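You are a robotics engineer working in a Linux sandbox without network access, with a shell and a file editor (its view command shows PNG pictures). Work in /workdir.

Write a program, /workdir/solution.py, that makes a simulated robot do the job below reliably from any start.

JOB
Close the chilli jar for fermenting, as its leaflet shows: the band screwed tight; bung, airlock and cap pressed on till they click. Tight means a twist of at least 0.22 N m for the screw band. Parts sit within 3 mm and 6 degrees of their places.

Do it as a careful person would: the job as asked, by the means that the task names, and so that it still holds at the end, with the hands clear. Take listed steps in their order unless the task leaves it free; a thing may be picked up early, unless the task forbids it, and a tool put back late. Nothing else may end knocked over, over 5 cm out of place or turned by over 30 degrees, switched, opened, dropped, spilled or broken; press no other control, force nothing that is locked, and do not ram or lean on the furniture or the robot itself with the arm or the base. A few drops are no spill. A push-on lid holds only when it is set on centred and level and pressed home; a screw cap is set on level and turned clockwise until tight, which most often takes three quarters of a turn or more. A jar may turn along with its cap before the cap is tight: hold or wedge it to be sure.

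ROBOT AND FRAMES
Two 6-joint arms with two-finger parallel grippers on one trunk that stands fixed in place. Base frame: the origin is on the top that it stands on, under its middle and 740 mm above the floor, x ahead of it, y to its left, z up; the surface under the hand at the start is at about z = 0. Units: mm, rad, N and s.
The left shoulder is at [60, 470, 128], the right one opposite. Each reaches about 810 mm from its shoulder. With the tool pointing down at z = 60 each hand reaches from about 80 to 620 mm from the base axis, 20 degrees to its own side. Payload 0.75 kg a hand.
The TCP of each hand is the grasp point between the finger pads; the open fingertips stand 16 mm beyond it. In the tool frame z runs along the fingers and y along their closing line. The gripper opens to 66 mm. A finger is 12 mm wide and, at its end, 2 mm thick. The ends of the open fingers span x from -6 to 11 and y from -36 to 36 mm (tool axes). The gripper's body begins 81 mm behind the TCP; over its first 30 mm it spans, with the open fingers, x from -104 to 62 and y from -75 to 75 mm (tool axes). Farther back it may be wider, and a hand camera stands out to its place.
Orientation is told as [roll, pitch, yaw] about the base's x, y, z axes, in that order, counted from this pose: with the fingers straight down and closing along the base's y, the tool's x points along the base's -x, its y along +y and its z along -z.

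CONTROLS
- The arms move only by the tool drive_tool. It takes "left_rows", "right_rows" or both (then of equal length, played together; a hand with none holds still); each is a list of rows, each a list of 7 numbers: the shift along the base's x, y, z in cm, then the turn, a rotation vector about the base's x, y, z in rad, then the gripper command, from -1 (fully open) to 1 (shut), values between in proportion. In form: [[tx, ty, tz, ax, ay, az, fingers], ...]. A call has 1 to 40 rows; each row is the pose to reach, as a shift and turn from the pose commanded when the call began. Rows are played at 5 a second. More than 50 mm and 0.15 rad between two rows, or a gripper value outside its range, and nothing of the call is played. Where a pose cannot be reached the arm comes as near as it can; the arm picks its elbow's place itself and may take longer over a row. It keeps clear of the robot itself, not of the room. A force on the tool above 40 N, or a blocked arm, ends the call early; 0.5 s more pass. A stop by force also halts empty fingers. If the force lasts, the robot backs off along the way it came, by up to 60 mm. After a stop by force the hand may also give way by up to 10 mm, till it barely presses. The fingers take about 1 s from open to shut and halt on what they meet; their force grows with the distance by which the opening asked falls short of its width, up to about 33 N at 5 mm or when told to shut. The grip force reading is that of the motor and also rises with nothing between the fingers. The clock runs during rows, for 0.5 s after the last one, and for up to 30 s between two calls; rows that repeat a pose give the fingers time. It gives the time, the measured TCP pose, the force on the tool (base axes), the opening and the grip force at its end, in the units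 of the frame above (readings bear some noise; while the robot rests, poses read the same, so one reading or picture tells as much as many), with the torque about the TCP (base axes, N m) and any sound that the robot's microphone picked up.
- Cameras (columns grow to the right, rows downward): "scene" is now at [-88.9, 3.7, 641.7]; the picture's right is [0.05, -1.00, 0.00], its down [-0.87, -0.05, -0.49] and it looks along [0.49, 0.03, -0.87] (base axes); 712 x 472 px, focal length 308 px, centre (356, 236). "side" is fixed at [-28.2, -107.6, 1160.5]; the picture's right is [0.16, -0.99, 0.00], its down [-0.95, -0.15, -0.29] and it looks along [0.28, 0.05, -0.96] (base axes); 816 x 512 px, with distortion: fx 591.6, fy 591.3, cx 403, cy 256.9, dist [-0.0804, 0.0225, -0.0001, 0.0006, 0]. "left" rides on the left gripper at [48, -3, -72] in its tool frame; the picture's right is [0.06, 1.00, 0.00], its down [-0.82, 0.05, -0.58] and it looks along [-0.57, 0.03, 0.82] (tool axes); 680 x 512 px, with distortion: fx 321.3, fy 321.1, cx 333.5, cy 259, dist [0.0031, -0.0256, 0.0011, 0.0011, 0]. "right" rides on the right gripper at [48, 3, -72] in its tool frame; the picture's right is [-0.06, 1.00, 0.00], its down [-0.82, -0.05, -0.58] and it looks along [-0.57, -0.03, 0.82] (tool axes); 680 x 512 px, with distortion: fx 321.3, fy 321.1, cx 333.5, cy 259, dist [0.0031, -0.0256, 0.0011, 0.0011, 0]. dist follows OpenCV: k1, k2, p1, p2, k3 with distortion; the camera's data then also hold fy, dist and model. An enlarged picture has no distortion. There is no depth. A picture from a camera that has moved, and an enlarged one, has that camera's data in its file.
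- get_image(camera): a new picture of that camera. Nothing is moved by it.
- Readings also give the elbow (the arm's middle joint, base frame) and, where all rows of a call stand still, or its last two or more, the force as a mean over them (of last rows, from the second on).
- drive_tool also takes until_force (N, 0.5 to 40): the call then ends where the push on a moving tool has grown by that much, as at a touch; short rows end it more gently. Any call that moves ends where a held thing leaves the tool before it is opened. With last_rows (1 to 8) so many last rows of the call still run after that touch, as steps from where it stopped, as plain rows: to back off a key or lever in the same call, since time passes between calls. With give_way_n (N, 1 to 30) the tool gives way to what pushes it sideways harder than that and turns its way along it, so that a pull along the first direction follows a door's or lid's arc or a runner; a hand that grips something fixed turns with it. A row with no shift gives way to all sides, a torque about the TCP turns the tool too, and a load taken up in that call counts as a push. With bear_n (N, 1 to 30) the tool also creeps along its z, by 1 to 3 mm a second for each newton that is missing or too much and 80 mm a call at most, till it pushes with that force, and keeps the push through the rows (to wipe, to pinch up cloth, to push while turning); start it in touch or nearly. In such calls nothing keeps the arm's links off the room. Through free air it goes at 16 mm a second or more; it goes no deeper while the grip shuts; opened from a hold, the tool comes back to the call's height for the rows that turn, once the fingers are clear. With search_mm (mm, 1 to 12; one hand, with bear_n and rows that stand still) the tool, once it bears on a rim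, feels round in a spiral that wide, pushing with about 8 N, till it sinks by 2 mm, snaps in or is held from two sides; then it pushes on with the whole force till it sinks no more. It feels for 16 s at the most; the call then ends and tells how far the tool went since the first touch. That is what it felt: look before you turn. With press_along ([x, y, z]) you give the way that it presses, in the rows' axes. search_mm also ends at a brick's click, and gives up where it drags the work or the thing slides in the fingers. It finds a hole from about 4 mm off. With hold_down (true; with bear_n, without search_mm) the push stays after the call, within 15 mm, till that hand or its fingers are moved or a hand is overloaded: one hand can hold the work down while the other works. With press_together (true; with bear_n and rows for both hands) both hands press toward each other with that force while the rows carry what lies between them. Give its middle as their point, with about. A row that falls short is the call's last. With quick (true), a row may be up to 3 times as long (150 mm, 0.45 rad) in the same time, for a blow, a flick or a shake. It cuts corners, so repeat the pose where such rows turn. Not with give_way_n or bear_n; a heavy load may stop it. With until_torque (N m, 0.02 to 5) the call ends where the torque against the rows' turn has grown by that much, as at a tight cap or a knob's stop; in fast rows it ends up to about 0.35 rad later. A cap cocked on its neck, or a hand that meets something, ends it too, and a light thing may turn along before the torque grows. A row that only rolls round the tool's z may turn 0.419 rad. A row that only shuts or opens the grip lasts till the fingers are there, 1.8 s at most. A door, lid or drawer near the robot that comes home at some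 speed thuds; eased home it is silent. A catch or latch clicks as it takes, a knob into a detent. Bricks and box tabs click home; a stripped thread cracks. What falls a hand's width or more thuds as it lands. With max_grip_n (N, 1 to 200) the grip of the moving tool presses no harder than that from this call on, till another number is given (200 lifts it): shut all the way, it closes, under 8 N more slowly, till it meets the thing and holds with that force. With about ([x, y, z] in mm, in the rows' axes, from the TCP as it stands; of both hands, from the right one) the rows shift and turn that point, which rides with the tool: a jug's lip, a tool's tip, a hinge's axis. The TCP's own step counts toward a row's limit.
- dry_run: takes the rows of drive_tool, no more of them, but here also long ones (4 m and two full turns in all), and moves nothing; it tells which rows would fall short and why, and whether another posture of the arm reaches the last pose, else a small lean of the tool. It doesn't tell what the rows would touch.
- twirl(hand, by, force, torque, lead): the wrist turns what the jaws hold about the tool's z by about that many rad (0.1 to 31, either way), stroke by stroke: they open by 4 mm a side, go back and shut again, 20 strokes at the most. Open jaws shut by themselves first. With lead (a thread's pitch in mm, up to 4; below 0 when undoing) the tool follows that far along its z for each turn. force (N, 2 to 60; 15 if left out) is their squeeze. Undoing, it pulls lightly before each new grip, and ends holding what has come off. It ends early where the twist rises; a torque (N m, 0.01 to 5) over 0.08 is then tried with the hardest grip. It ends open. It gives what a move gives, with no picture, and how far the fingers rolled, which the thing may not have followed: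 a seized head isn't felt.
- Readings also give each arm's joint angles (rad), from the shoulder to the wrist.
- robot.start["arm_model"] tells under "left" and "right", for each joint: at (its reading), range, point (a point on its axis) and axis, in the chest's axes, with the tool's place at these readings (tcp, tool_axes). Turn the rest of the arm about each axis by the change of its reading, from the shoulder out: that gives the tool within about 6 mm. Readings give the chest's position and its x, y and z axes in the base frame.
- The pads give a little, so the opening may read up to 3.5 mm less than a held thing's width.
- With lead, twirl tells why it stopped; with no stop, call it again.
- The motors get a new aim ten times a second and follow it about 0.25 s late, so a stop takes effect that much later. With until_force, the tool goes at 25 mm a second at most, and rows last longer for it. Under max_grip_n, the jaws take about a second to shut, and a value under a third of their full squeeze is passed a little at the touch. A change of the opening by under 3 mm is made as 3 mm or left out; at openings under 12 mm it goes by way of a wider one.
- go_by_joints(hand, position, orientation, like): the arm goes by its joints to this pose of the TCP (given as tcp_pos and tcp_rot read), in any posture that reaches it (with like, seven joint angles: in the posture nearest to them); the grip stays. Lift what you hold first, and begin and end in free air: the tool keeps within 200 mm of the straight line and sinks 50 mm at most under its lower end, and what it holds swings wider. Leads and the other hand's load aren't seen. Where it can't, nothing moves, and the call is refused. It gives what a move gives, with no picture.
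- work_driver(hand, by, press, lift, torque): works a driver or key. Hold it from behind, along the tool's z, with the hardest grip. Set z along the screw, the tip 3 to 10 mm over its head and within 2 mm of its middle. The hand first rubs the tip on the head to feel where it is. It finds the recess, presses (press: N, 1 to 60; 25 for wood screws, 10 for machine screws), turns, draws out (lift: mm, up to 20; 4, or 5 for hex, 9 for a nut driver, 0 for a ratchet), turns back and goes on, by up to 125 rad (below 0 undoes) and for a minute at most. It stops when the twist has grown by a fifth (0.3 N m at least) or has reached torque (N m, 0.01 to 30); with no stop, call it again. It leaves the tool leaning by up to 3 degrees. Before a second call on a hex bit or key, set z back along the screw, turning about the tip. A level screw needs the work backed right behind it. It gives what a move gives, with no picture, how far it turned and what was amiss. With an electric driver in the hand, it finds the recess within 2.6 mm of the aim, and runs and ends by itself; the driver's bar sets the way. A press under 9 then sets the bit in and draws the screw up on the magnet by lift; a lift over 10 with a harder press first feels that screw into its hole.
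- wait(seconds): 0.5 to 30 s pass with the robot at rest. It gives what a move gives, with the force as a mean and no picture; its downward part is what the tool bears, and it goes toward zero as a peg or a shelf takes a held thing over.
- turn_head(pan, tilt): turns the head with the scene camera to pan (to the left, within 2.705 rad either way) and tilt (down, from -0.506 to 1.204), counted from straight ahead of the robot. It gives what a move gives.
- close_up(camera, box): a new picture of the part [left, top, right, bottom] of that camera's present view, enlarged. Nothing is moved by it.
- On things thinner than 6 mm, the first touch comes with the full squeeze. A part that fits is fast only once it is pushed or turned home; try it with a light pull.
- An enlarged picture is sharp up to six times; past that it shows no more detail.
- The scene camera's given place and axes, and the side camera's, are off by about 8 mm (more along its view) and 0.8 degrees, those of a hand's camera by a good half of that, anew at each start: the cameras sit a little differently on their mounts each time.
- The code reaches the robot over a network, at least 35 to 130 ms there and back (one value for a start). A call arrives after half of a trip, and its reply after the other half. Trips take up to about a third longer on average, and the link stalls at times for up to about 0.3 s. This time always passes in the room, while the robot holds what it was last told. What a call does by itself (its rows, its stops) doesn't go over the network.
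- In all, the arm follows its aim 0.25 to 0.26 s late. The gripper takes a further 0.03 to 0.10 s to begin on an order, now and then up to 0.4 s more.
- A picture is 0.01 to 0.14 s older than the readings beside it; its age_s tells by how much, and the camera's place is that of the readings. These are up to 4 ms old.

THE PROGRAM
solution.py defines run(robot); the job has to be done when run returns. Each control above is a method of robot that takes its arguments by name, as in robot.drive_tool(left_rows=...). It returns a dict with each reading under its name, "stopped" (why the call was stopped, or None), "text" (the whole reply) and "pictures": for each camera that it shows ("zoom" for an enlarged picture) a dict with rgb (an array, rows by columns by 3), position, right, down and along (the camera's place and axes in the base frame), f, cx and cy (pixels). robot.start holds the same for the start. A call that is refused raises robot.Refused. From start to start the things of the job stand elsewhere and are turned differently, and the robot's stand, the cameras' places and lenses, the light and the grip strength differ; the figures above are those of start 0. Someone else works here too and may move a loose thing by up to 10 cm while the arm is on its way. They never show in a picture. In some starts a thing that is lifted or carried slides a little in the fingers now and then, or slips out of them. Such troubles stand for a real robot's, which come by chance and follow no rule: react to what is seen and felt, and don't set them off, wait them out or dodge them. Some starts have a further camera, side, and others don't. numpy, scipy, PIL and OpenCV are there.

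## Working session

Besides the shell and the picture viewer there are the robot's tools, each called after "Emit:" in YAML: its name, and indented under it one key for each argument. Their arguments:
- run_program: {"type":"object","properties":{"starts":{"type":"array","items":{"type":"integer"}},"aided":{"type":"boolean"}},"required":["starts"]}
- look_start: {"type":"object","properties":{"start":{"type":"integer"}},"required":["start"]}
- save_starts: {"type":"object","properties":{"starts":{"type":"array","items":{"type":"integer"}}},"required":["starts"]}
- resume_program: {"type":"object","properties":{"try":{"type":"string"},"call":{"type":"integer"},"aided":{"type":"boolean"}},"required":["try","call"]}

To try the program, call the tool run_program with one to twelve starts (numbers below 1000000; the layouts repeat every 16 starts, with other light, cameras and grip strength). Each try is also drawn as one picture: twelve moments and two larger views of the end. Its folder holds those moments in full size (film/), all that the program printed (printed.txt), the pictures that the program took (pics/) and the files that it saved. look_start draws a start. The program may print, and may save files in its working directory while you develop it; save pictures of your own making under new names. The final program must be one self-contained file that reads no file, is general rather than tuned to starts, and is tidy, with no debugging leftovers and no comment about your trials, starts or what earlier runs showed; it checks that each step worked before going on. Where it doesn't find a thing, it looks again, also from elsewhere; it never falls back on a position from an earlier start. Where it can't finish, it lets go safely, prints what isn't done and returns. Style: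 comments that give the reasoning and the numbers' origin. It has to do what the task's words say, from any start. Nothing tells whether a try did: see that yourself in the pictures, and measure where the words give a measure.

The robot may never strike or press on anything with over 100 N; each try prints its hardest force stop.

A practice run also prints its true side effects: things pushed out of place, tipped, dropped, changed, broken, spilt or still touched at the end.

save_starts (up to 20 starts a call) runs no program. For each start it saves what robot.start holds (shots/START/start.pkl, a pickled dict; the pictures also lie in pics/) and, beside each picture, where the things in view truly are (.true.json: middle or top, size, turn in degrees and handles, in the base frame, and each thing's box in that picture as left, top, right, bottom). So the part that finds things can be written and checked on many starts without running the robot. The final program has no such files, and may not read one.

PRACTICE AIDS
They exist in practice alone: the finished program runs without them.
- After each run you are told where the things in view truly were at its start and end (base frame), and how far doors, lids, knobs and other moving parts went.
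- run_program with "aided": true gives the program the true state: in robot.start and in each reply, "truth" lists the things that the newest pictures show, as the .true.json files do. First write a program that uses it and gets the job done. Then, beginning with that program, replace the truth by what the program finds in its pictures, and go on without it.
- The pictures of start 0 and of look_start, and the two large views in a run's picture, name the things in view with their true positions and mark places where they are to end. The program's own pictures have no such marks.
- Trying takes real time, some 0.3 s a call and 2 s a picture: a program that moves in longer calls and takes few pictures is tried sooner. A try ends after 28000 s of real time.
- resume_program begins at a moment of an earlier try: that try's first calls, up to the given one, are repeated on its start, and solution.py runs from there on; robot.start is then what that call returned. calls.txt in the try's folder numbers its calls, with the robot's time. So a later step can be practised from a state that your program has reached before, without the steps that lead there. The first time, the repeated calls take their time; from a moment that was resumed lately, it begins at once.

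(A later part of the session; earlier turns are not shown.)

Emit:
run_program:
  starts: [164,165,166,167,168,169,170,171,172,173,174,175]

```text
start 164: the program ran to its end; ended at 1077 s after 677 calls; force stops 0; side effects: none; picture: runs/057_start164/film.png
truly, at the start (base frame, mm): chilli jar middle [148.0, 17.0, 53.0], turned -108.0 degrees; stoneware weight middle [295.0, 137.0, 11.0], turned 50.0 degrees; rubber seal middle [176.0, 263.0, 18.0], turned 58.0 degrees; lid insert middle [405.0, 222.0, 9.0], turned 106.0 degrees; airlock float middle [278.0, 201.0, 18.0], turned -147.0 degrees; screw band middle [330.0, 337.0, 10.0], turned -142.0 degrees; rubber bung middle [176.0, 95.0, 9.0], turned -81.0 degrees; airlock middle [275.0, -110.0, 16.0], turned 75.0 degrees; airlock cap middle [242.0, 30.0, 7.0], turned -127.0 degrees; oak stave middle [377.0, -425.0, 49.0], turned 180.0 degrees; oak stave middle [377.0, -387.0, 49.0], turned 180.0 degrees; oak stave middle [423.0, -425.0, 49.0], turned 180.0 degrees; oak stave middle [377.0, -349.0, 49.0], turned 180.0 degrees; oak stave middle [423.0, -387.0, 49.0], turned 180.0 degrees; top hoop middle [255.0, -470.0, 7.0], turned 90.0 degrees; oak stave middle [423.0, -349.0, 49.0], turned 180.0 degrees
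truly, at the end (base frame, mm): chilli jar middle [154.0, 25.0, 53.0], turned -127.0 degrees; stoneware weight middle [153.0, 26.0, 91.0], turned 31.0 degrees; rubber seal middle [153.0, 25.0, 106.0], turned 84.0 degrees; lid insert middle [153.0, 25.0, 112.0], turned 53.0 degrees; airlock float middle [152.0, 27.0, 156.0], turned 150.0 degrees; screw band middle [154.0, 25.0, 105.0], turned 115.0 degrees; rubber bung middle [153.0, 25.0, 122.0], turned -112.0 degrees; airlock middle [153.0, 25.0, 148.0], turned -9.0 degrees; airlock cap middle [153.0, 25.0, 179.0], turned -113.0 degrees; oak stave middle [377.0, -425.0, 49.0], turned 180.0 degrees; oak stave middle [377.0, -387.0, 49.0], turned 180.0 degrees; oak stave middle [423.0, -425.0, 49.0], turned 180.0 degrees; oak stave middle [377.0, -349.0, 49.0], turned 180.0 degrees; oak stave middle [423.0, -387.0, 49.0], turned 180.0 degrees; top hoop middle [255.0, -470.0, 7.0], turned 90.0 degrees; oak stave middle [423.0, -349.0, 49.0], turned 180.0 degrees
Done: the band is tight at 0.24 N m; bung, airlock and cap have clicked.

start 165: the program ran to its end; ended at 1080 s after 679 calls; force stops 0; side effects: none; picture: runs/057_start165/film.png
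truly, at the start (base frame, mm): chilli jar middle [35.0, 105.0, 53.0], turned -85.0 degrees; stoneware weight middle [353.0, 254.0, 11.0], turned -81.0 degrees; rubber seal middle [122.0, 291.0, 18.0], turned 92.0 degrees; lid insert middle [293.0, 39.0, 9.0], turned -108.0 degrees; airlock float middle [205.0, 23.0, 18.0], turned -81.0 degrees; screw band middle [427.0, 379.0, 10.0], turned 59.0 degrees; rubber bung middle [196.0, -124.0, 9.0], turned -57.0 degrees; airlock middle [433.0, 212.0, 16.0], turned -173.0 degrees; airlock cap middle [217.0, 88.0, 7.0], turned 91.0 degrees; oak stave middle [377.0, -425.0, 49.0], turned 180.0 degrees; oak stave middle [377.0, -387.0, 49.0], turned 180.0 degrees; oak stave middle [423.0, -425.0, 49.0], turned 180.0 degrees; oak stave middle [377.0, -349.0, 49.0], turned 180.0 degrees; oak stave middle [423.0, -387.0, 49.0], turned 180.0 degrees; top hoop middle [255.0, -470.0, 7.0], turned 90.0 degrees; oak stave middle [423.0, -349.0, 49.0], turned 180.0 degrees
truly, at the end (base frame, mm): chilli jar middle [33.0, 101.0, 53.0], turned -94.0 degrees; stoneware weight middle [32.0, 103.0, 91.0], turned 0.0 degrees; rubber seal middle [33.0, 101.0, 106.0], turned 109.0 degrees; lid insert middle [33.0, 101.0, 112.0], turned -58.0 degrees; airlock float middle [33.0, 102.0, 156.0], turned 58.0 degrees; screw band middle [33.0, 101.0, 105.0], turned 24.0 degrees; rubber bung middle [33.0, 101.0, 122.0], turned -87.0 degrees; airlock middle [33.0, 101.0, 148.0], turned 14.0 degrees; airlock cap middle [33.0, 101.0, 179.0], turned -166.0 degrees; oak stave middle [377.0, -425.0, 49.0], turned 180.0 degrees; oak stave middle [377.0, -387.0, 49.0], turned 180.0 degrees; oak stave middle [423.0, -425.0, 49.0], turned 180.0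 degrees; oak stave middle [377.0, -349.0, 49.0], turned 180.0 degrees; oak stave middle [423.0, -387.0, 49.0], turned 180.0 degrees; top hoop middle [255.0, -470.0, 7.0], turned 90.0 degrees; oak stave middle [423.0, -349.0, 49.0], turned 180.0 degrees
Done: the band is tight at 0.35 N m; bung, airlock and cap have clicked.

start 166: the program ran to its end; ended at 766 s after 488 calls; force stops 0; side effects: none; picture: runs/057_start166/film.png
truly, at the start (base frame, mm): chilli jar middle [230.0, 118.0, 53.0], turned -175.0 degrees; stoneware weight middle [139.0, 200.0, 11.0], turned -132.0 degrees; rubber seal middle [312.0, 313.0, 18.0], turned 126.0 degrees; lid insert middle [269.0, 421.0, 9.0], turned -154.0 degrees; airlock float middle [360.0, 144.0, 18.0], turned -84.0 degrees; screw band middle [127.0, 309.0, 10.0], turned -40.0 degrees; rubber bung middle [232.0, -9.0, 9.0], turned 37.0 degrees; airlock middle [235.0, -63.0, 16.0], turned 51.0 degrees; airlock cap middle [101.0, 74.0, 7.0], turned -65.0 degrees; oak stave middle [377.0, -375.0, 49.0], turned 180.0 degrees; oak stave middle [377.0, -337.0, 49.0], turned 180.0 degrees; oak stave middle [423.0, -375.0, 49.0], turned 180.0 degrees; top hoop middle [255.0, -420.0, 7.0], turned 90.0 degrees; oak stave middle [423.0, -337.0, 49.0], turned 180.0 degrees; oak stave middle [377.0, -299.0, 49.0], turned 180.0 degrees; stave holder middle [400.0, -375.0, 10.0], turned -90.0 degrees
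truly, at the end (base frame, mm): chilli jar middle [229.0, 121.0, 53.0], turned 171.0 degrees; stoneware weight middle [228.0, 122.0, 91.0], turned 5.0 degrees; rubber seal middle [229.0, 121.0, 106.0], turned 78.0 degrees; lid insert middle [229.0, 121.0, 112.0], turned 144.0 degrees; airlock float middle [228.0, 119.0, 156.0], turned -72.0 degrees; screw band middle [229.0, 121.0, 105.0], turned -66.0 degrees; rubber bung middle [229.0, 121.0, 122.0], turned 37.0 degrees; airlock middle [229.0, 121.0, 148.0], turned 169.0 degrees; airlock cap middle [228.0, 121.0, 180.0], turned -50.0 degrees; oak stave middle [377.0, -375.0, 49.0], turned 180.0 degrees; oak stave middle [377.0, -337.0, 49.0], turned 180.0 degrees; oak stave middle [423.0, -375.0, 49.0], turned 180.0 degrees; top hoop middle [255.0, -420.0, 7.0], turned 90.0 degrees; oak stave middle [423.0, -337.0, 49.0], turned 180.0 degrees; oak stave middle [377.0, -299.0, 49.0], turned 180.0 degrees; stave holder middle [400.0, -375.0, 10.0], turned -90.0 degrees
Done: the band is tight at 0.23 N m; bung, airlock and cap have clicked.

start 167: the program ran to its end; ended at 1141 s after 688 calls; force stops 0; side effects: none; picture: runs/057_start167/film.png
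truly, at the start (base frame, mm): chilli jar middle [239.0, -95.0, 53.0], turned -125.0 degrees; stoneware weight middle [393.0, 186.0, 11.0], turned -52.0 degrees; rubber seal middle [271.0, 403.0, 18.0], turned 99.0 degrees; lid insert middle [391.0, 363.0, 9.0], turned -146.0 degrees; airlock float middle [335.0, 154.0, 18.0], turned -134.0 degrees; screw band middle [258.0, 71.0, 10.0], turned -124.0 degrees; rubber bung middle [263.0, 155.0, 9.0], turned -128.0 degrees; airlock middle [166.0, 107.0, 16.0], turned 173.0 degrees; airlock cap middle [138.0, -10.0, 7.0], turned 57.0 degrees; airlock holder middle [370.0, -15.0, 13.0], turned -90.0 degrees; seal rest middle [271.0, 403.0, 8.0], turned 99.0 degrees; oak stave middle [377.0, -349.0, 49.0], turned -180.0 degrees; coffee tower leaflet middle [586.0, -200.0, 133.0], turned 90.0 degrees; oak stave middle [423.0, -349.0, 49.0], turned -180.0 degrees; wing nut middle [260.0, -355.0, 11.0], turned -180.0 degrees; oak stave middle [377.0, -387.0, 49.0], turned -180.0 degrees
truly, at the end (base frame, mm): chilli jar middle [234.0, -95.0, 53.0], turned -138.0 degrees; stoneware weight middle [233.0, -93.0, 91.0], turned 71.0 degrees; rubber seal middle [234.0, -95.0, 106.0], turned 105.0 degrees; lid insert middle [233.0, -95.0, 112.0], turned 156.0 degrees; airlock float middle [233.0, -94.0, 156.0], turned 106.0 degrees; screw band middle [234.0, -95.0, 105.0], turned 157.0 degrees; rubber bung middle [233.0, -95.0, 122.0], turned -147.0 degrees; airlock middle [233.0, -95.0, 148.0], turned 60.0 degrees; airlock cap middle [233.0, -95.0, 179.0], turned 28.0 degrees; oak stave middle [377.0, -425.0, 49.0], turned -180.0 degrees; oak stave middle [377.0, -387.0, 49.0], turned -180.0 degrees; oak stave middle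 [423.0, -425.0, 49.0], turned -180.0 degrees; oak stave middle [377.0, -349.0, 49.0], turned -180.0 degrees; oak stave middle [423.0, -387.0, 49.0], turned -180.0 degrees; top hoop middle [255.0, -470.0, 7.0], turned 90.0 degrees; oak stave middle [423.0, -349.0, 49.0], turned -180.0 degrees
Done: the band is tight at 0.24 N m; bung, airlock and cap have clicked.

start 168: the program ran to its end; ended at 1010 s after 623 calls; force stops 0; side effects: none; picture: runs/057_start168/film.png
truly, at the start (base frame, mm): chilli jar middle [121.0, -122.0, 53.0], turned 23.0 degrees; stoneware weight middle [175.0, 152.0, 11.0], turned 164.0 degrees; rubber seal middle [178.0, 231.0, 18.0], turned 89.0 degrees; lid insert middle [93.0, 104.0, 9.0], turned -159.0 degrees; airlock float middle [289.0, -26.0, 18.0], turned 122.0 degrees; screw band middle [341.0, 257.0, 10.0], turned 54.0 degrees; rubber bung middle [285.0, 24.0, 9.0], turned -23.0 degrees; airlock middle [336.0, 142.0, 16.0], turned -113.0 degrees; airlock cap middle [246.0, 114.0, 7.0], turned 151.0 degrees; airlock holder middle [370.0, -15.0, 13.0], turned -90.0 degrees; seal rest middle [178.0, 231.0, 8.0], turned 89.0 degrees; fermenting jar leaflet middle [612.0, 307.0, 133.0], turned -105.0 degrees; coffee tower leaflet middle [586.0, -200.0, 133.0], turned 90.0 degrees; oak stave middle [377.0, -349.0, 49.0], turned -180.0 degrees; oak stave middle [423.0, -349.0, 49.0], turned -180.0 degrees; oak stave middle [377.0, -387.0, 49.0], turned -180.0 degrees
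truly, at the end (base frame, mm): chilli jar middle [116.0, -117.0, 53.0], turned 5.0 degrees; stoneware weight middle [117.0, -117.0, 91.0], turned -134.0 degrees; rubber seal middle [116.0, -116.0, 106.0], turned 86.0 degrees; lid insert middle [117.0, -117.0, 112.0], turned 152.0 degrees; airlock float middle [117.0, -116.0, 156.0], turned -163.0 degrees; screw band middle [116.0, -117.0, 105.0], turned -26.0 degrees; rubber bung middle [117.0, -117.0, 122.0], turned -37.0 degrees; airlock middle [117.0, -117.0, 148.0], turned 46.0 degrees; airlock cap middle [117.0, -117.0, 179.0], turned 165.0 degrees; oak stave middle [377.0, -425.0, 49.0], turned -180.0 degrees; oak stave middle [377.0, -387.0, 49.0], turned -180.0 degrees; oak stave middle [423.0, -425.0, 49.0], turned -180.0 degrees; oak stave middle [377.0, -349.0, 49.0], turned -180.0 degrees; oak stave middle [423.0, -387.0, 49.0], turned -180.0 degrees; top hoop middle [255.0, -470.0, 7.0], turned 90.0 degrees; oak stave middle [423.0, -349.0, 49.0], turned -180.0 degrees
Done: the band is tight at 0.30 N m; bung, airlock and cap have clicked.

start 169: the program ran to its end; ended at 875 s after 562 calls; force stops 0; side effects: none; picture: runs/057_start169/film.png
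truly, at the start (base frame, mm): chilli jar middle [298.0, 150.0, 53.0], turned -77.0 degrees; stoneware weight middle [214.0, 81.0, 11.0], turned -171.0 degrees; rubber seal middle [336.0, 375.0, 18.0], turned 71.0 degrees; lid insert middle [181.0, 213.0, 9.0], turned 26.0 degrees; airlock float middle [218.0, -13.0, 18.0], turned 24.0 degrees; screw band middle [413.0, 235.0, 10.0], turned 99.0 degrees; rubber bung middle [407.0, -128.0, 9.0], turned -158.0 degrees; airlock middle [299.0, 262.0, 16.0], turned 55.0 degrees; airlock cap middle [176.0, -86.0, 7.0], turned 173.0 degrees; airlock holder middle [370.0, -15.0, 13.0], turned -90.0 degrees; seal rest middle [336.0, 375.0, 8.0], turned 71.0 degrees; fermenting jar leaflet middle [636.0, 281.0, 133.0], turned -76.0 degrees; coffee tower leaflet middle [586.0, -200.0, 133.0], turned 90.0 degrees; oak stave middle [377.0, -349.0, 49.0], turned -180.0 degrees; oak stave middle [423.0, -349.0, 49.0], turned -180.0 degrees; oak stave middle [377.0, -387.0, 49.0], turned -180.0 degrees
truly, at the end (base frame, mm): chilli jar middle [296.0, 155.0, 53.0], turned -95.0 degrees; stoneware weight middle [296.0, 156.0, 91.0], turned -130.0 degrees; rubber seal middle [296.0, 156.0, 106.0], turned -24.0 degrees; lid insert middle [296.0, 156.0, 112.0], turned 98.0 degrees; airlock float middle [295.0, 156.0, 156.0], turned 13.0 degrees; screw band middle [296.0, 155.0, 105.0], turned 79.0 degrees; rubber bung middle [296.0, 156.0, 122.0], turned -102.0 degrees; airlock middle [296.0, 156.0, 148.0], turned -55.0 degrees; airlock cap middle [296.0, 155.0, 180.0], turned -142.0 degrees; oak stave middle [377.0, -425.0, 49.0], turned -180.0 degrees; oak stave middle [377.0, -387.0, 49.0], turned -180.0 degrees; oak stave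 middle [423.0, -425.0, 49.0], turned -180.0 degrees; oak stave middle [377.0, -349.0, 49.0], turned -180.0 degrees; oak stave middle [423.0, -387.0, 49.0], turned -180.0 degrees; top hoop middle [255.0, -470.0, 7.0], turned 90.0 degrees; oak stave middle [423.0, -349.0, 49.0], turned -180.0 degrees
Done: the band is tight at 0.27 N m; bung, airlock and cap have clicked.

start 170: the program ran to its end; ended at 911 s after 594 calls; force stops 0; side effects: none; picture: runs/057_start170/film.png
truly, at the start (base frame, mm): chilli jar middle [350.0, 147.0, 53.0], turned 70.0 degrees; stoneware weight middle [265.0, 463.0, 11.0], turned 72.0 degrees; rubber seal middle [209.0, 383.0, 18.0], turned 87.0 degrees; lid insert middle [376.0, 298.0, 9.0], turned -54.0 degrees; airlock float middle [185.0, -26.0, 18.0], turned 42.0 degrees; screw band middle [467.0, 322.0, 10.0], turned -156.0 degrees; rubber bung middle [443.0, 58.0, 9.0], turned 140.0 degrees; airlock middle [267.0, 187.0, 16.0], turned -169.0 degrees; airlock cap middle [246.0, 26.0, 7.0], turned 0.0 degrees; airlock holder middle [370.0, -15.0, 13.0], turned -90.0 degrees; seal rest middle [209.0, 383.0, 8.0], turned 87.0 degrees; fermenting jar leaflet middle [646.0, 301.0, 133.0], turned -88.0 degrees; oak stave middle [377.0, -349.0, 49.0], turned -180.0 degrees; coffee tower leaflet middle [586.0, -200.0, 133.0], turned 90.0 degrees; oak stave middle [423.0, -349.0, 49.0], turned -180.0 degrees; wing nut middle [260.0, -355.0, 11.0], turned -180.0 degrees
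truly, at the end (base frame, mm): chilli jar middle [353.0, 147.0, 53.0], turned 44.0 degrees; stoneware weight middle [354.0, 147.0, 91.0], turned -30.0 degrees; rubber seal middle [353.0, 147.0, 106.0], turned 70.0 degrees; lid insert middle [354.0, 146.0, 112.0], turned -159.0 degrees; airlock float middle [353.0, 148.0, 156.0], turned 28.0 degrees; screw band middle [353.0, 147.0, 105.0], turned -72.0 degrees; rubber bung middle [354.0, 146.0, 122.0], turned -174.0 degrees; airlock middle [354.0, 146.0, 148.0], turned 70.0 degrees; airlock cap middle [354.0, 146.0, 179.0], turned -14.0 degrees; oak stave middle [377.0, -425.0, 49.0], turned -180.0 degrees; oak stave middle [377.0, -387.0, 49.0], turned -180.0 degrees; oak stave middle [423.0, -425.0, 49.0], turned -180.0 degrees; oak stave middle [377.0, -349.0, 49.0], turned -180.0 degrees; oak stave middle [423.0, -387.0, 49.0], turned -180.0 degrees; top hoop middle [255.0, -470.0, 7.0], turned 90.0 degrees; oak stave middle [423.0, -349.0, 49.0], turned -180.0 degrees
Done: the band is tight at 0.29 N m; bung, airlock and cap have clicked.

start 171: the program ran to its end; ended at 913 s after 567 calls; force stops 0; side effects: none; picture: runs/057_start171/film.png
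truly, at the start (base frame, mm): chilli jar middle [218.0, 196.0, 53.0], turned -33.0 degrees; stoneware weight middle [409.0, 369.0, 11.0], turned 179.0 degrees; rubber seal middle [240.0, 331.0, 18.0], turned 86.0 degrees; lid insert middle [269.0, -47.0, 9.0], turned -100.0 degrees; airlock float middle [326.0, 196.0, 18.0], turned 116.0 degrees; screw band middle [433.0, 104.0, 10.0], turned -169.0 degrees; rubber bung middle [458.0, 37.0, 9.0], turned -158.0 degrees; airlock middle [194.0, -101.0, 16.0], turned 117.0 degrees; airlock cap middle [331.0, -235.0, 7.0], turned -63.0 degrees; oak stave middle [377.0, -475.0, 49.0], turned 180.0 degrees; oak stave middle [377.0, -437.0, 49.0], turned 180.0 degrees; oak stave middle [377.0, -399.0, 49.0], turned 180.0 degrees; oak stave middle [423.0, -475.0, 49.0], turned 180.0 degrees; oak stave middle [423.0, -437.0, 49.0], turned 180.0 degrees; seal rest middle [240.0, 331.0, 8.0], turned 86.0 degrees; oak stave middle [423.0, -399.0, 49.0], turned 180.0 degrees
truly, at the end (base frame, mm): chilli jar middle [212.0, 193.0, 53.0], turned -53.0 degrees; stoneware weight middle [212.0, 192.0, 91.0], turned -171.0 degrees; rubber seal middle [212.0, 193.0, 106.0], turned 28.0 degrees; lid insert middle [212.0, 192.0, 112.0], turned -104.0 degrees; airlock float middle [214.0, 192.0, 156.0], turned 76.0 degrees; screw band middle [212.0, 193.0, 105.0], turned 177.0 degrees; rubber bung middle [212.0, 192.0, 122.0], turned -22.0 degrees; airlock middle [212.0, 192.0, 148.0], turned -75.0 degrees; airlock cap middle [212.0, 192.0, 179.0], turned -62.0 degrees; oak stave middle [377.0, -475.0, 49.0], turned 180.0 degrees; oak stave middle [377.0, -437.0, 49.0], turned 180.0 degrees; oak stave middle [377.0, -399.0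, 49.0], turned 180.0 degrees; oak stave middle [423.0, -475.0, 49.0], turned 180.0 degrees; oak stave middle [423.0, -437.0, 49.0], turned 180.0 degrees; oak stave middle [423.0, -399.0, 49.0], turned 180.0 degrees; wing nut middle [260.0, -405.0, 11.0], turned -180.0 degrees
Done: the band is tight at 0.37 N m; bung, airlock and cap have clicked.

start 172: the program ran to its end; ended at 727 s after 482 calls; force stops 0; side effects: none; picture: runs/057_start172/film.png
truly, at the start (base frame, mm): chilli jar middle [197.0, 215.0, 53.0], turned -112.0 degrees; stoneware weight middle [415.0, 395.0, 11.0], turned 55.0 degrees; rubber seal middle [202.0, 383.0, 18.0], turned 80.0 degrees; lid insert middle [311.0, 129.0, 9.0], turned -51.0 degrees; airlock float middle [420.0, 85.0, 18.0], turned 27.0 degrees; screw band middle [305.0, 413.0, 10.0], turned 116.0 degrees; rubber bung middle [437.0, 241.0, 9.0], turned -78.0 degrees; airlock middle [182.0, 80.0, 16.0], turned -144.0 degrees; airlock cap middle [229.0, -147.0, 7.0], turned 158.0 degrees; seal rest middle [202.0, 383.0, 8.0], turned 80.0 degrees; oak stave middle [377.0, -425.0, 49.0], turned 180.0 degrees; oak stave middle [377.0, -387.0, 49.0], turned 180.0 degrees; oak stave middle [423.0, -425.0, 49.0], turned 180.0 degrees; oak stave middle [377.0, -349.0, 49.0], turned 180.0 degrees; oak stave middle [423.0, -387.0, 49.0], turned 180.0 degrees; top hoop middle [255.0, -470.0, 7.0], turned 90.0 degrees
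truly, at the end (base frame, mm): chilli jar middle [199.0, 214.0, 53.0], turned -119.0 degrees; stoneware weight middle [200.0, 214.0, 91.0], turned 79.0 degrees; rubber seal middle [199.0, 214.0, 106.0], turned 22.0 degrees; lid insert middle [199.0, 214.0, 112.0], turned -77.0 degrees; airlock float middle [198.0, 216.0, 156.0], turned 57.0 degrees; screw band middle [199.0, 214.0, 105.0], turned 43.0 degrees; rubber bung middle [199.0, 214.0, 122.0], turned -46.0 degrees; airlock middle [199.0, 214.0, 148.0], turned 163.0 degrees; airlock cap middle [199.0, 214.0, 179.0], turned 173.0 degrees; oak stave middle [377.0, -425.0, 49.0], turned 180.0 degrees; oak stave middle [377.0, -387.0, 49.0], turned 180.0 degrees; oak stave middle [423.0, -425.0, 49.0], turned 180.0 degrees; oak stave middle [377.0, -349.0, 49.0], turned 180.0 degrees; oak stave middle [423.0, -387.0, 49.0], turned 180.0 degrees; top hoop middle [255.0, -470.0, 7.0], turned 90.0 degrees; oak stave middle [423.0, -349.0, 49.0], turned 180.0 degrees
Done: the band is tight at 0.27 N m; bung, airlock and cap have clicked.

start 173: the program ran to its end; ended at 835 s after 546 calls; force stops 0; side effects: none; picture: runs/057_start173/film.png
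truly, at the start (base frame, mm): chilli jar middle [71.0, 123.0, 53.0], turned -108.0 degrees; stoneware weight middle [358.0, 136.0, 11.0], turned 137.0 degrees; rubber seal middle [261.0, 343.0, 18.0], turned 106.0 degrees; lid insert middle [341.0, 240.0, 9.0], turned -24.0 degrees; airlock float middle [228.0, -112.0, 18.0], turned -99.0 degrees; screw band middle [140.0, 230.0, 10.0], turned -100.0 degrees; rubber bung middle [250.0, 209.0, 9.0], turned 41.0 degrees; airlock middle [196.0, 110.0, 16.0], turned 111.0 degrees; airlock cap middle [275.0, 11.0, 7.0], turned -51.0 degrees; oak stave middle [377.0, -425.0, 49.0], turned 180.0 degrees; oak stave middle [377.0, -387.0, 49.0], turned 180.0 degrees; oak stave middle [423.0, -425.0, 49.0], turned 180.0 degrees; oak stave middle [377.0, -349.0, 49.0], turned 180.0 degrees; oak stave middle [423.0, -387.0, 49.0], turned 180.0 degrees; top hoop middle [255.0, -470.0, 7.0], turned 90.0 degrees; seal rest middle [261.0, 343.0, 8.0], turned 106.0 degrees
truly, at the end (base frame, mm): chilli jar middle [81.0, 128.0, 53.0], turned -131.0 degrees; stoneware weight middle [81.0, 127.0, 91.0], turned 114.0 degrees; rubber seal middle [82.0, 128.0, 106.0], turned 69.0 degrees; lid insert middle [82.0, 128.0, 112.0], turned -62.0 degrees; airlock float middle [84.0, 128.0, 156.0], turned -114.0 degrees; screw band middle [81.0, 128.0, 105.0], turned 159.0 degrees; rubber bung middle [82.0, 128.0, 122.0], turned 25.0 degrees; airlock middle [82.0, 128.0, 148.0], turned -44.0 degrees; airlock cap middle [82.0, 128.0, 179.0], turned -33.0 degrees; oak stave middle [377.0, -425.0, 49.0], turned 180.0 degrees; oak stave middle [377.0, -387.0, 49.0], turned 180.0 degrees; oak stave middle [423.0, -425.0, 49.0], turned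 180.0 degrees; oak stave middle [377.0, -349.0, 49.0], turned 180.0 degrees; oak stave middle [423.0, -387.0, 49.0], turned 180.0 degrees; top hoop middle [255.0, -470.0, 7.0], turned 90.0 degrees; oak stave middle [423.0, -349.0, 49.0], turned 180.0 degrees
Done: the band is tight at 0.24 N m; bung, airlock and cap have clicked.

start 174: the program ran to its end; ended at 876 s after 541 calls; force stops 0; side effects: none; picture: runs/057_start174/film.png
truly, at the start (base frame, mm): chilli jar middle [177.0, 111.0, 53.0], turned 52.0 degrees; stoneware weight middle [249.0, 228.0, 11.0], turned 142.0 degrees; rubber seal middle [339.0, 400.0, 18.0], turned 80.0 degrees; lid insert middle [280.0, 62.0, 9.0], turned -156.0 degrees; airlock float middle [122.0, 25.0, 18.0], turned 111.0 degrees; screw band middle [336.0, 212.0, 10.0], turned 120.0 degrees; rubber bung middle [374.0, 241.0, 9.0], turned -87.0 degrees; airlock middle [452.0, 278.0, 16.0], turned 131.0 degrees; airlock cap middle [182.0, -176.0, 7.0], turned -148.0 degrees; oak stave middle [377.0, -425.0, 49.0], turned 180.0 degrees; oak stave middle [377.0, -387.0, 49.0], turned 180.0 degrees; oak stave middle [423.0, -425.0, 49.0], turned 180.0 degrees; oak stave middle [377.0, -349.0, 49.0], turned 180.0 degrees; oak stave middle [423.0, -387.0, 49.0], turned 180.0 degrees; top hoop middle [255.0, -470.0, 7.0], turned 90.0 degrees; oak stave middle [423.0, -349.0, 49.0], turned 180.0 degrees
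truly, at the end (base frame, mm): chilli jar middle [175.0, 109.0, 53.0], turned 37.0 degrees; stoneware weight middle [175.0, 111.0, 91.0], turned 83.0 degrees; rubber seal middle [175.0, 109.0, 106.0], turned 24.0 degrees; lid insert middle [175.0, 109.0, 112.0], turned 158.0 degrees; airlock float middle [174.0, 109.0, 156.0], turned -153.0 degrees; screw band middle [175.0, 109.0, 105.0], turned -17.0 degrees; rubber bung middle [175.0, 109.0, 122.0], turned 169.0 degrees; airlock middle [175.0, 109.0, 148.0], turned -33.0 degrees; airlock cap middle [175.0, 109.0, 179.0], turned 62.0 degrees; oak stave middle [377.0, -425.0, 49.0], turned 180.0 degrees; oak stave middle [377.0, -387.0, 49.0], turned 180.0 degrees; oak stave middle [423.0, -425.0, 49.0], turned 180.0 degrees; oak stave middle [377.0, -349.0, 49.0], turned 180.0 degrees; oak stave middle [423.0, -387.0, 49.0], turned 180.0 degrees; top hoop middle [255.0, -470.0, 7.0], turned 90.0 degrees; seal rest middle [339.0, 400.0, 8.0], turned 81.0 degrees
Done: the band is tight at 0.26 N m; bung, airlock and cap have clicked.

start 175: the program ran to its end; ended at 715 s after 432 calls; force stops 0; side effects: none; picture: runs/057_start175/film.png
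truly, at the start (base frame, mm): chilli jar middle [216.0, 168.0, 53.0], turned 100.0 degrees; stoneware weight middle [243.0, -101.0, 11.0], turned 16.0 degrees; rubber seal middle [123.0, 306.0, 18.0], turned 99.0 degrees; lid insert middle [391.0, 140.0, 9.0], turned 98.0 degrees; airlock float middle [142.0, 149.0, 18.0], turned 111.0 degrees; screw band middle [332.0, 398.0, 10.0], turned -26.0 degrees; rubber bung middle [345.0, -148.0, 22.0], turned -9.0 degrees; airlock middle [457.0, -52.0, 16.0], turned -65.0 degrees; airlock cap middle [339.0, -163.0, 7.0], turned -47.0 degrees; fermenting jar leaflet middle [620.0, 327.0, 133.0], turned -79.0 degrees; oak stave middle [377.0, -425.0, 49.0], turned 180.0 degrees; oak stave middle [377.0, -387.0, 49.0], turned 180.0 degrees; oak stave middle [423.0, -425.0, 49.0], turned 180.0 degrees; oak stave middle [377.0, -349.0, 49.0], turned 180.0 degrees; oak stave middle [423.0, -387.0, 49.0], turned 180.0 degrees; top hoop middle [255.0, -470.0, 7.0], turned 90.0 degrees
truly, at the end (base frame, mm): chilli jar middle [214.0, 170.0, 53.0], turned 101.0 degrees; stoneware weight middle [212.0, 170.0, 91.0], turned -10.0 degrees; rubber seal middle [164.0, 229.0, 2.0], turned 16.0 degrees; lid insert middle [391.0, 140.0, 9.0], turned 98.0 degrees; airlock float middle [142.0, 149.0, 18.0], turned 111.0 degrees; screw band middle [332.0, 398.0, 10.0], turned -26.0 degrees; rubber bung middle [345.0, -148.0, 22.0], turned -9.0 degrees; airlock middle [457.0, -52.0, 16.0], turned -65.0 degrees; airlock cap middle [339.0, -163.0, 7.0], turned -47.0 degrees; oak stave middle [377.0, -425.0, 49.0], turned 180.0 degrees; oak stave middle [377.0, -387.0, 49.0], turned 180.0 degrees; oak stave middle [423.0, -425.0,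 49.0], turned 180.0 degrees; oak stave middle [377.0, -349.0, 49.0], turned 180.0 degrees; oak stave middle [423.0, -387.0, 49.0], turned 180.0 degrees; top hoop middle [255.0, -470.0, 7.0], turned 90.0 degrees; oak stave middle [423.0, -349.0, 49.0], turned 180.0 degrees
Not done: seal, insert, band, bung, airlock, float, cap (neither hand can bring the seal nearer to its seat).
```

View /workdir/runs/057_start175/film.png

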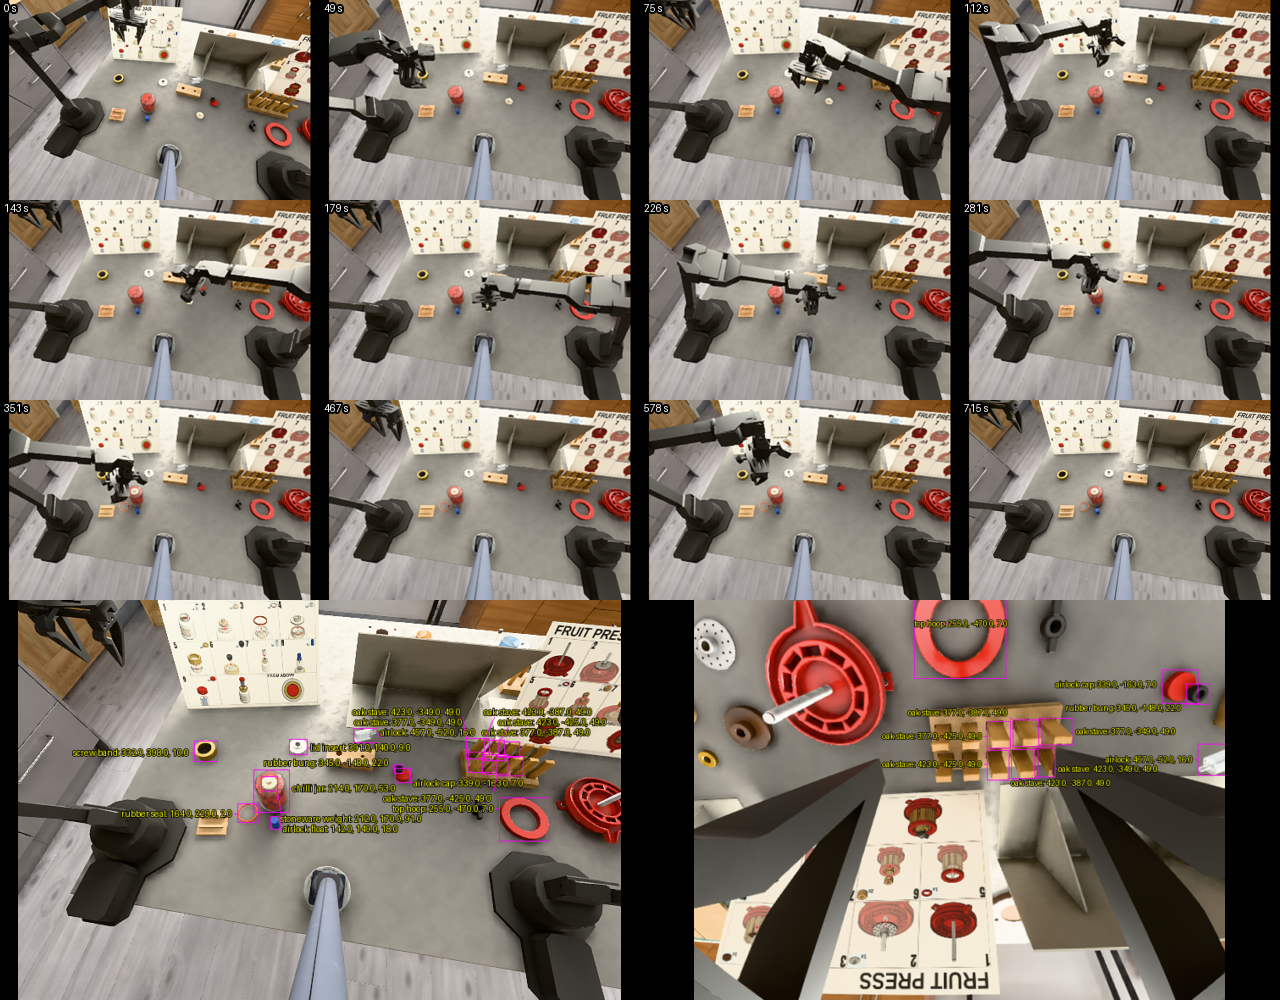

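```bash
cd /workdir; ls runs/057_start175 runs/057_start175/pics | head -30; cat runs/057_start175/printed.txt; sed -n 200,420p src/h_hands.py
```

```text
runs/057_start175:
calls.txt
film
film.png
pics
printed.txt
solution.py

runs/057_start175/pics:
000_left.json
000_left.png
000_right.json
000_right.png
000_scene.json
000_scene.png
000_side.json
000_side.png
002_scene.json
002_scene.png
005_zoom.json
005_zoom.png
006_zoom.json
006_zoom.png
007_zoom.json
007_zoom.png
008_zoom.json
008_zoom.png
009_zoom.json
009_zoom.png
010_zoom.json
Not done: seal, insert, band, bung, airlock, float, cap (neither hand can bring the seal nearer to its seat).
            stations = [tools, tools @ pose(origin=-Z * 70), shifted(tools, Z * 35)]
            cost, tool = self.cheapest(arm, stations, opening(width), room, handicap)
            if cost < np.inf:
                yield Grasp(cost + 0.06 * min(abs(lean), 45) + 0.01 * abs(lean), arm, hold, width, tool)

    def placing(self, grasp, goals, rise, room):
        """Cost and tool pose for setting a part, held so, at the best of these goals."""
        tools = goals @ inv(grasp.hold)
        return self.cheapest(grasp.arm, [tools, shifted(tools, Z * rise)], min(grasp.width + 8, Arm.WIDEST), room)

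    # ---- picking

    def approach(self, thing, grasp):
        """Come near in two steps, measuring the thing anew at each; return the tool pose that takes it."""
        arm, tool = grasp.arm, grasp.tool
        self.use(arm)
        arm.open_to(66)
        self.travel(arm, tool @ pose(origin=-Z * 70))
        for back in (30, 17):
            view = arm.look(thing.corners(margin=8) if back < 30 else None)
            T, planned = self.measure(view, thing, back / 2), tool @ grasp.hold
            if back < 30 and self.bench.turned_over(view, thing, T):
                raise Trouble('the %s lies the other way round' % thing.name)
            if thing.perched or abs(T[2, 2]) < 0.87:
                tool = turned(tool, swing(planned[:3, 2], T[:3, 2]), planned[:3, 3])
            tool = shifted(tool, T[:3, 3] - planned[:3, 3])
            if back < 30:
                arm.open_to(opening(grasp.width))
            arm.go(tool @ pose(origin=-Z * back), back / 20)
        return tool

    def pick(self, thing, grasp):
        arm = grasp.arm
        tool = self.approach(thing, grasp)
        arm.go(tool @ pose(origin=-Z * 6), 1.5)
        arm.go(shifted(tool, Z * 1.5), 0.8)
        arm.lower(tool)
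        arm.squeeze(thing.part.squeeze)
        if not 0.5 * grasp.width < arm.width < grasp.width + 4:
            raise Trouble('the fingers have not closed on the %s' % thing.name)
        arm.held, arm.hold, arm.span, arm.fumbles = thing, grasp.hold, grasp.width, 0
        thing.mark, thing.carried, thing.perched = None, True, False
        arm.go(shifted(arm.tool, Z * 35), 5)

    def see_hold(self, arm, view):
        """Measure how the part really sits between the fingers; it may have slid across their line, or swung about it."""
        def refit(guess, reach):
            found = fit(view, shape, slide(view, shape, guess, reach, line)[1], [2, 0.8, 2, 0.08, 0.08])
            # Seen edge-on, the top rim would fit any straight edge behind it.
            edge_on = found.share and abs((view.eye - found.pose[:3, 3]) @ found.pose[:3, 2] - shape.height) < 14
            return NO_FIT if edge_on else found

        shape, held, line = arm.held.shape, arm.tool @ arm.hold, arm.tool[:3, 1]
        if arm.held.name == 'bung':  # the pads give by some 0.7 mm, the rest is the rubber's
            shape = Squashed(shape, arm.hold[1, :3], min((arm.width + 0.7) / arm.span, 1))
        self.bench.furnish(view)
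        pivot = apply(arm.tool, TIP[None] - Z * 3)[0]
        # A slide along the line of sight changes only its size in the picture, so several depths are tried.
        fits = [refit(held, 0), *(refit(shifted(held, unit(pivot - view.eye) * depth), 8) for depth in range(-9, 10, 3))]
        # Against a busy background any pose finds edges, so one far from the last has to be clearly the better.
        found = max(fits, key=lambda each: each.support - 0.015 * norm((each.pose - held)[:3, 3]) if each.share else -1)
        if found.support < 0.4:
            swung = max((refit(turned(held, line * turn, pivot), 15) for turn in (0, -0.25, 0.25, -0.5, 0.5, -0.8, 0.8)),
                        key=lambda each: each.support)
            found = swung if swung.support > found.support + 0.15 else found
        if found.support > 0.25:
            arm.hold = inv(arm.tool) @ found.pose
            self.bench.furnish(view)
            if angle(found.pose[:3, 2], held[:3, 2]) > 0.2:
                raise Trouble('the %s has swung in the fingers' % arm.held.name)
        return found.support > 0.25

    def aligned(self, arm, tool, origin, axis=Z):
        """The tool pose near this one that puts the held part's origin and axis here."""
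        T = tool @ arm.hold
        return shifted(turned(tool, swing(T[:3, 2], axis), T[:3, 3]), origin - T[:3, 3])

    def let_go(self, arm):
        """Open by 4 mm a side, or to 14 mm (below 12 the gripper goes by way of a wider opening), and draw back."""
        arm.relax()
        arm.held = None
        arm.open_to(max(arm.span + 8, 14))
        arm.go(arm.tool @ pose(origin=-Z * 40), 5)

    def put_down(self, arm, tool, rest):
        """Set the held part on the table, in the pose rest."""
        thing = arm.held
        self.travel(arm, shifted(tool, Z * 35))
        self.see_hold(arm, arm.look(thing.corners(arm.tool @ arm.hold, 8)))
        tool = self.aligned(arm, tool, rest[:3, 3], rest[:3, 2])
        arm.go(shifted(tool, Z * 7), 1.5)
        arm.lower(tool)
        self.bench.set_down(thing, rest, 0, doubt=3)
        self.let_go(arm)

    def recover(self):
        """After a mishap: note what has been lost, and get the fingers clear of what they were at."""
        for arm in self.arms:
            if arm.held and arm.empty:
                arm.held.former = (arm.tool @ arm.hold)[:3, 3] * [1, 1, 0]
                self.bench.forget(arm.held)
                arm.held = None
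            arm.fumbles += 1
            arm.mishaps.append(arm.q)
            arm.relax()
            if not arm.held and arm.grip == 1:
                arm.open_to(max(arm.width + 8, 14))
            if arm.tool[2, 3] < self.bench.room().overhead + 40:
                arm.glide(shifted(arm.tool, Z * 40) if arm.held else arm.tool @ pose(origin=-Z * 40))


HAND_CAMERA = np.array([48.0, 0, -72])  # in the tool frame
TILES = list(itertools.product((150, 380), (115, 400, -170)))  # middles of overlapping pictures of the table


def opening(width):
    return min(width + 18, Arm.WIDEST)
```

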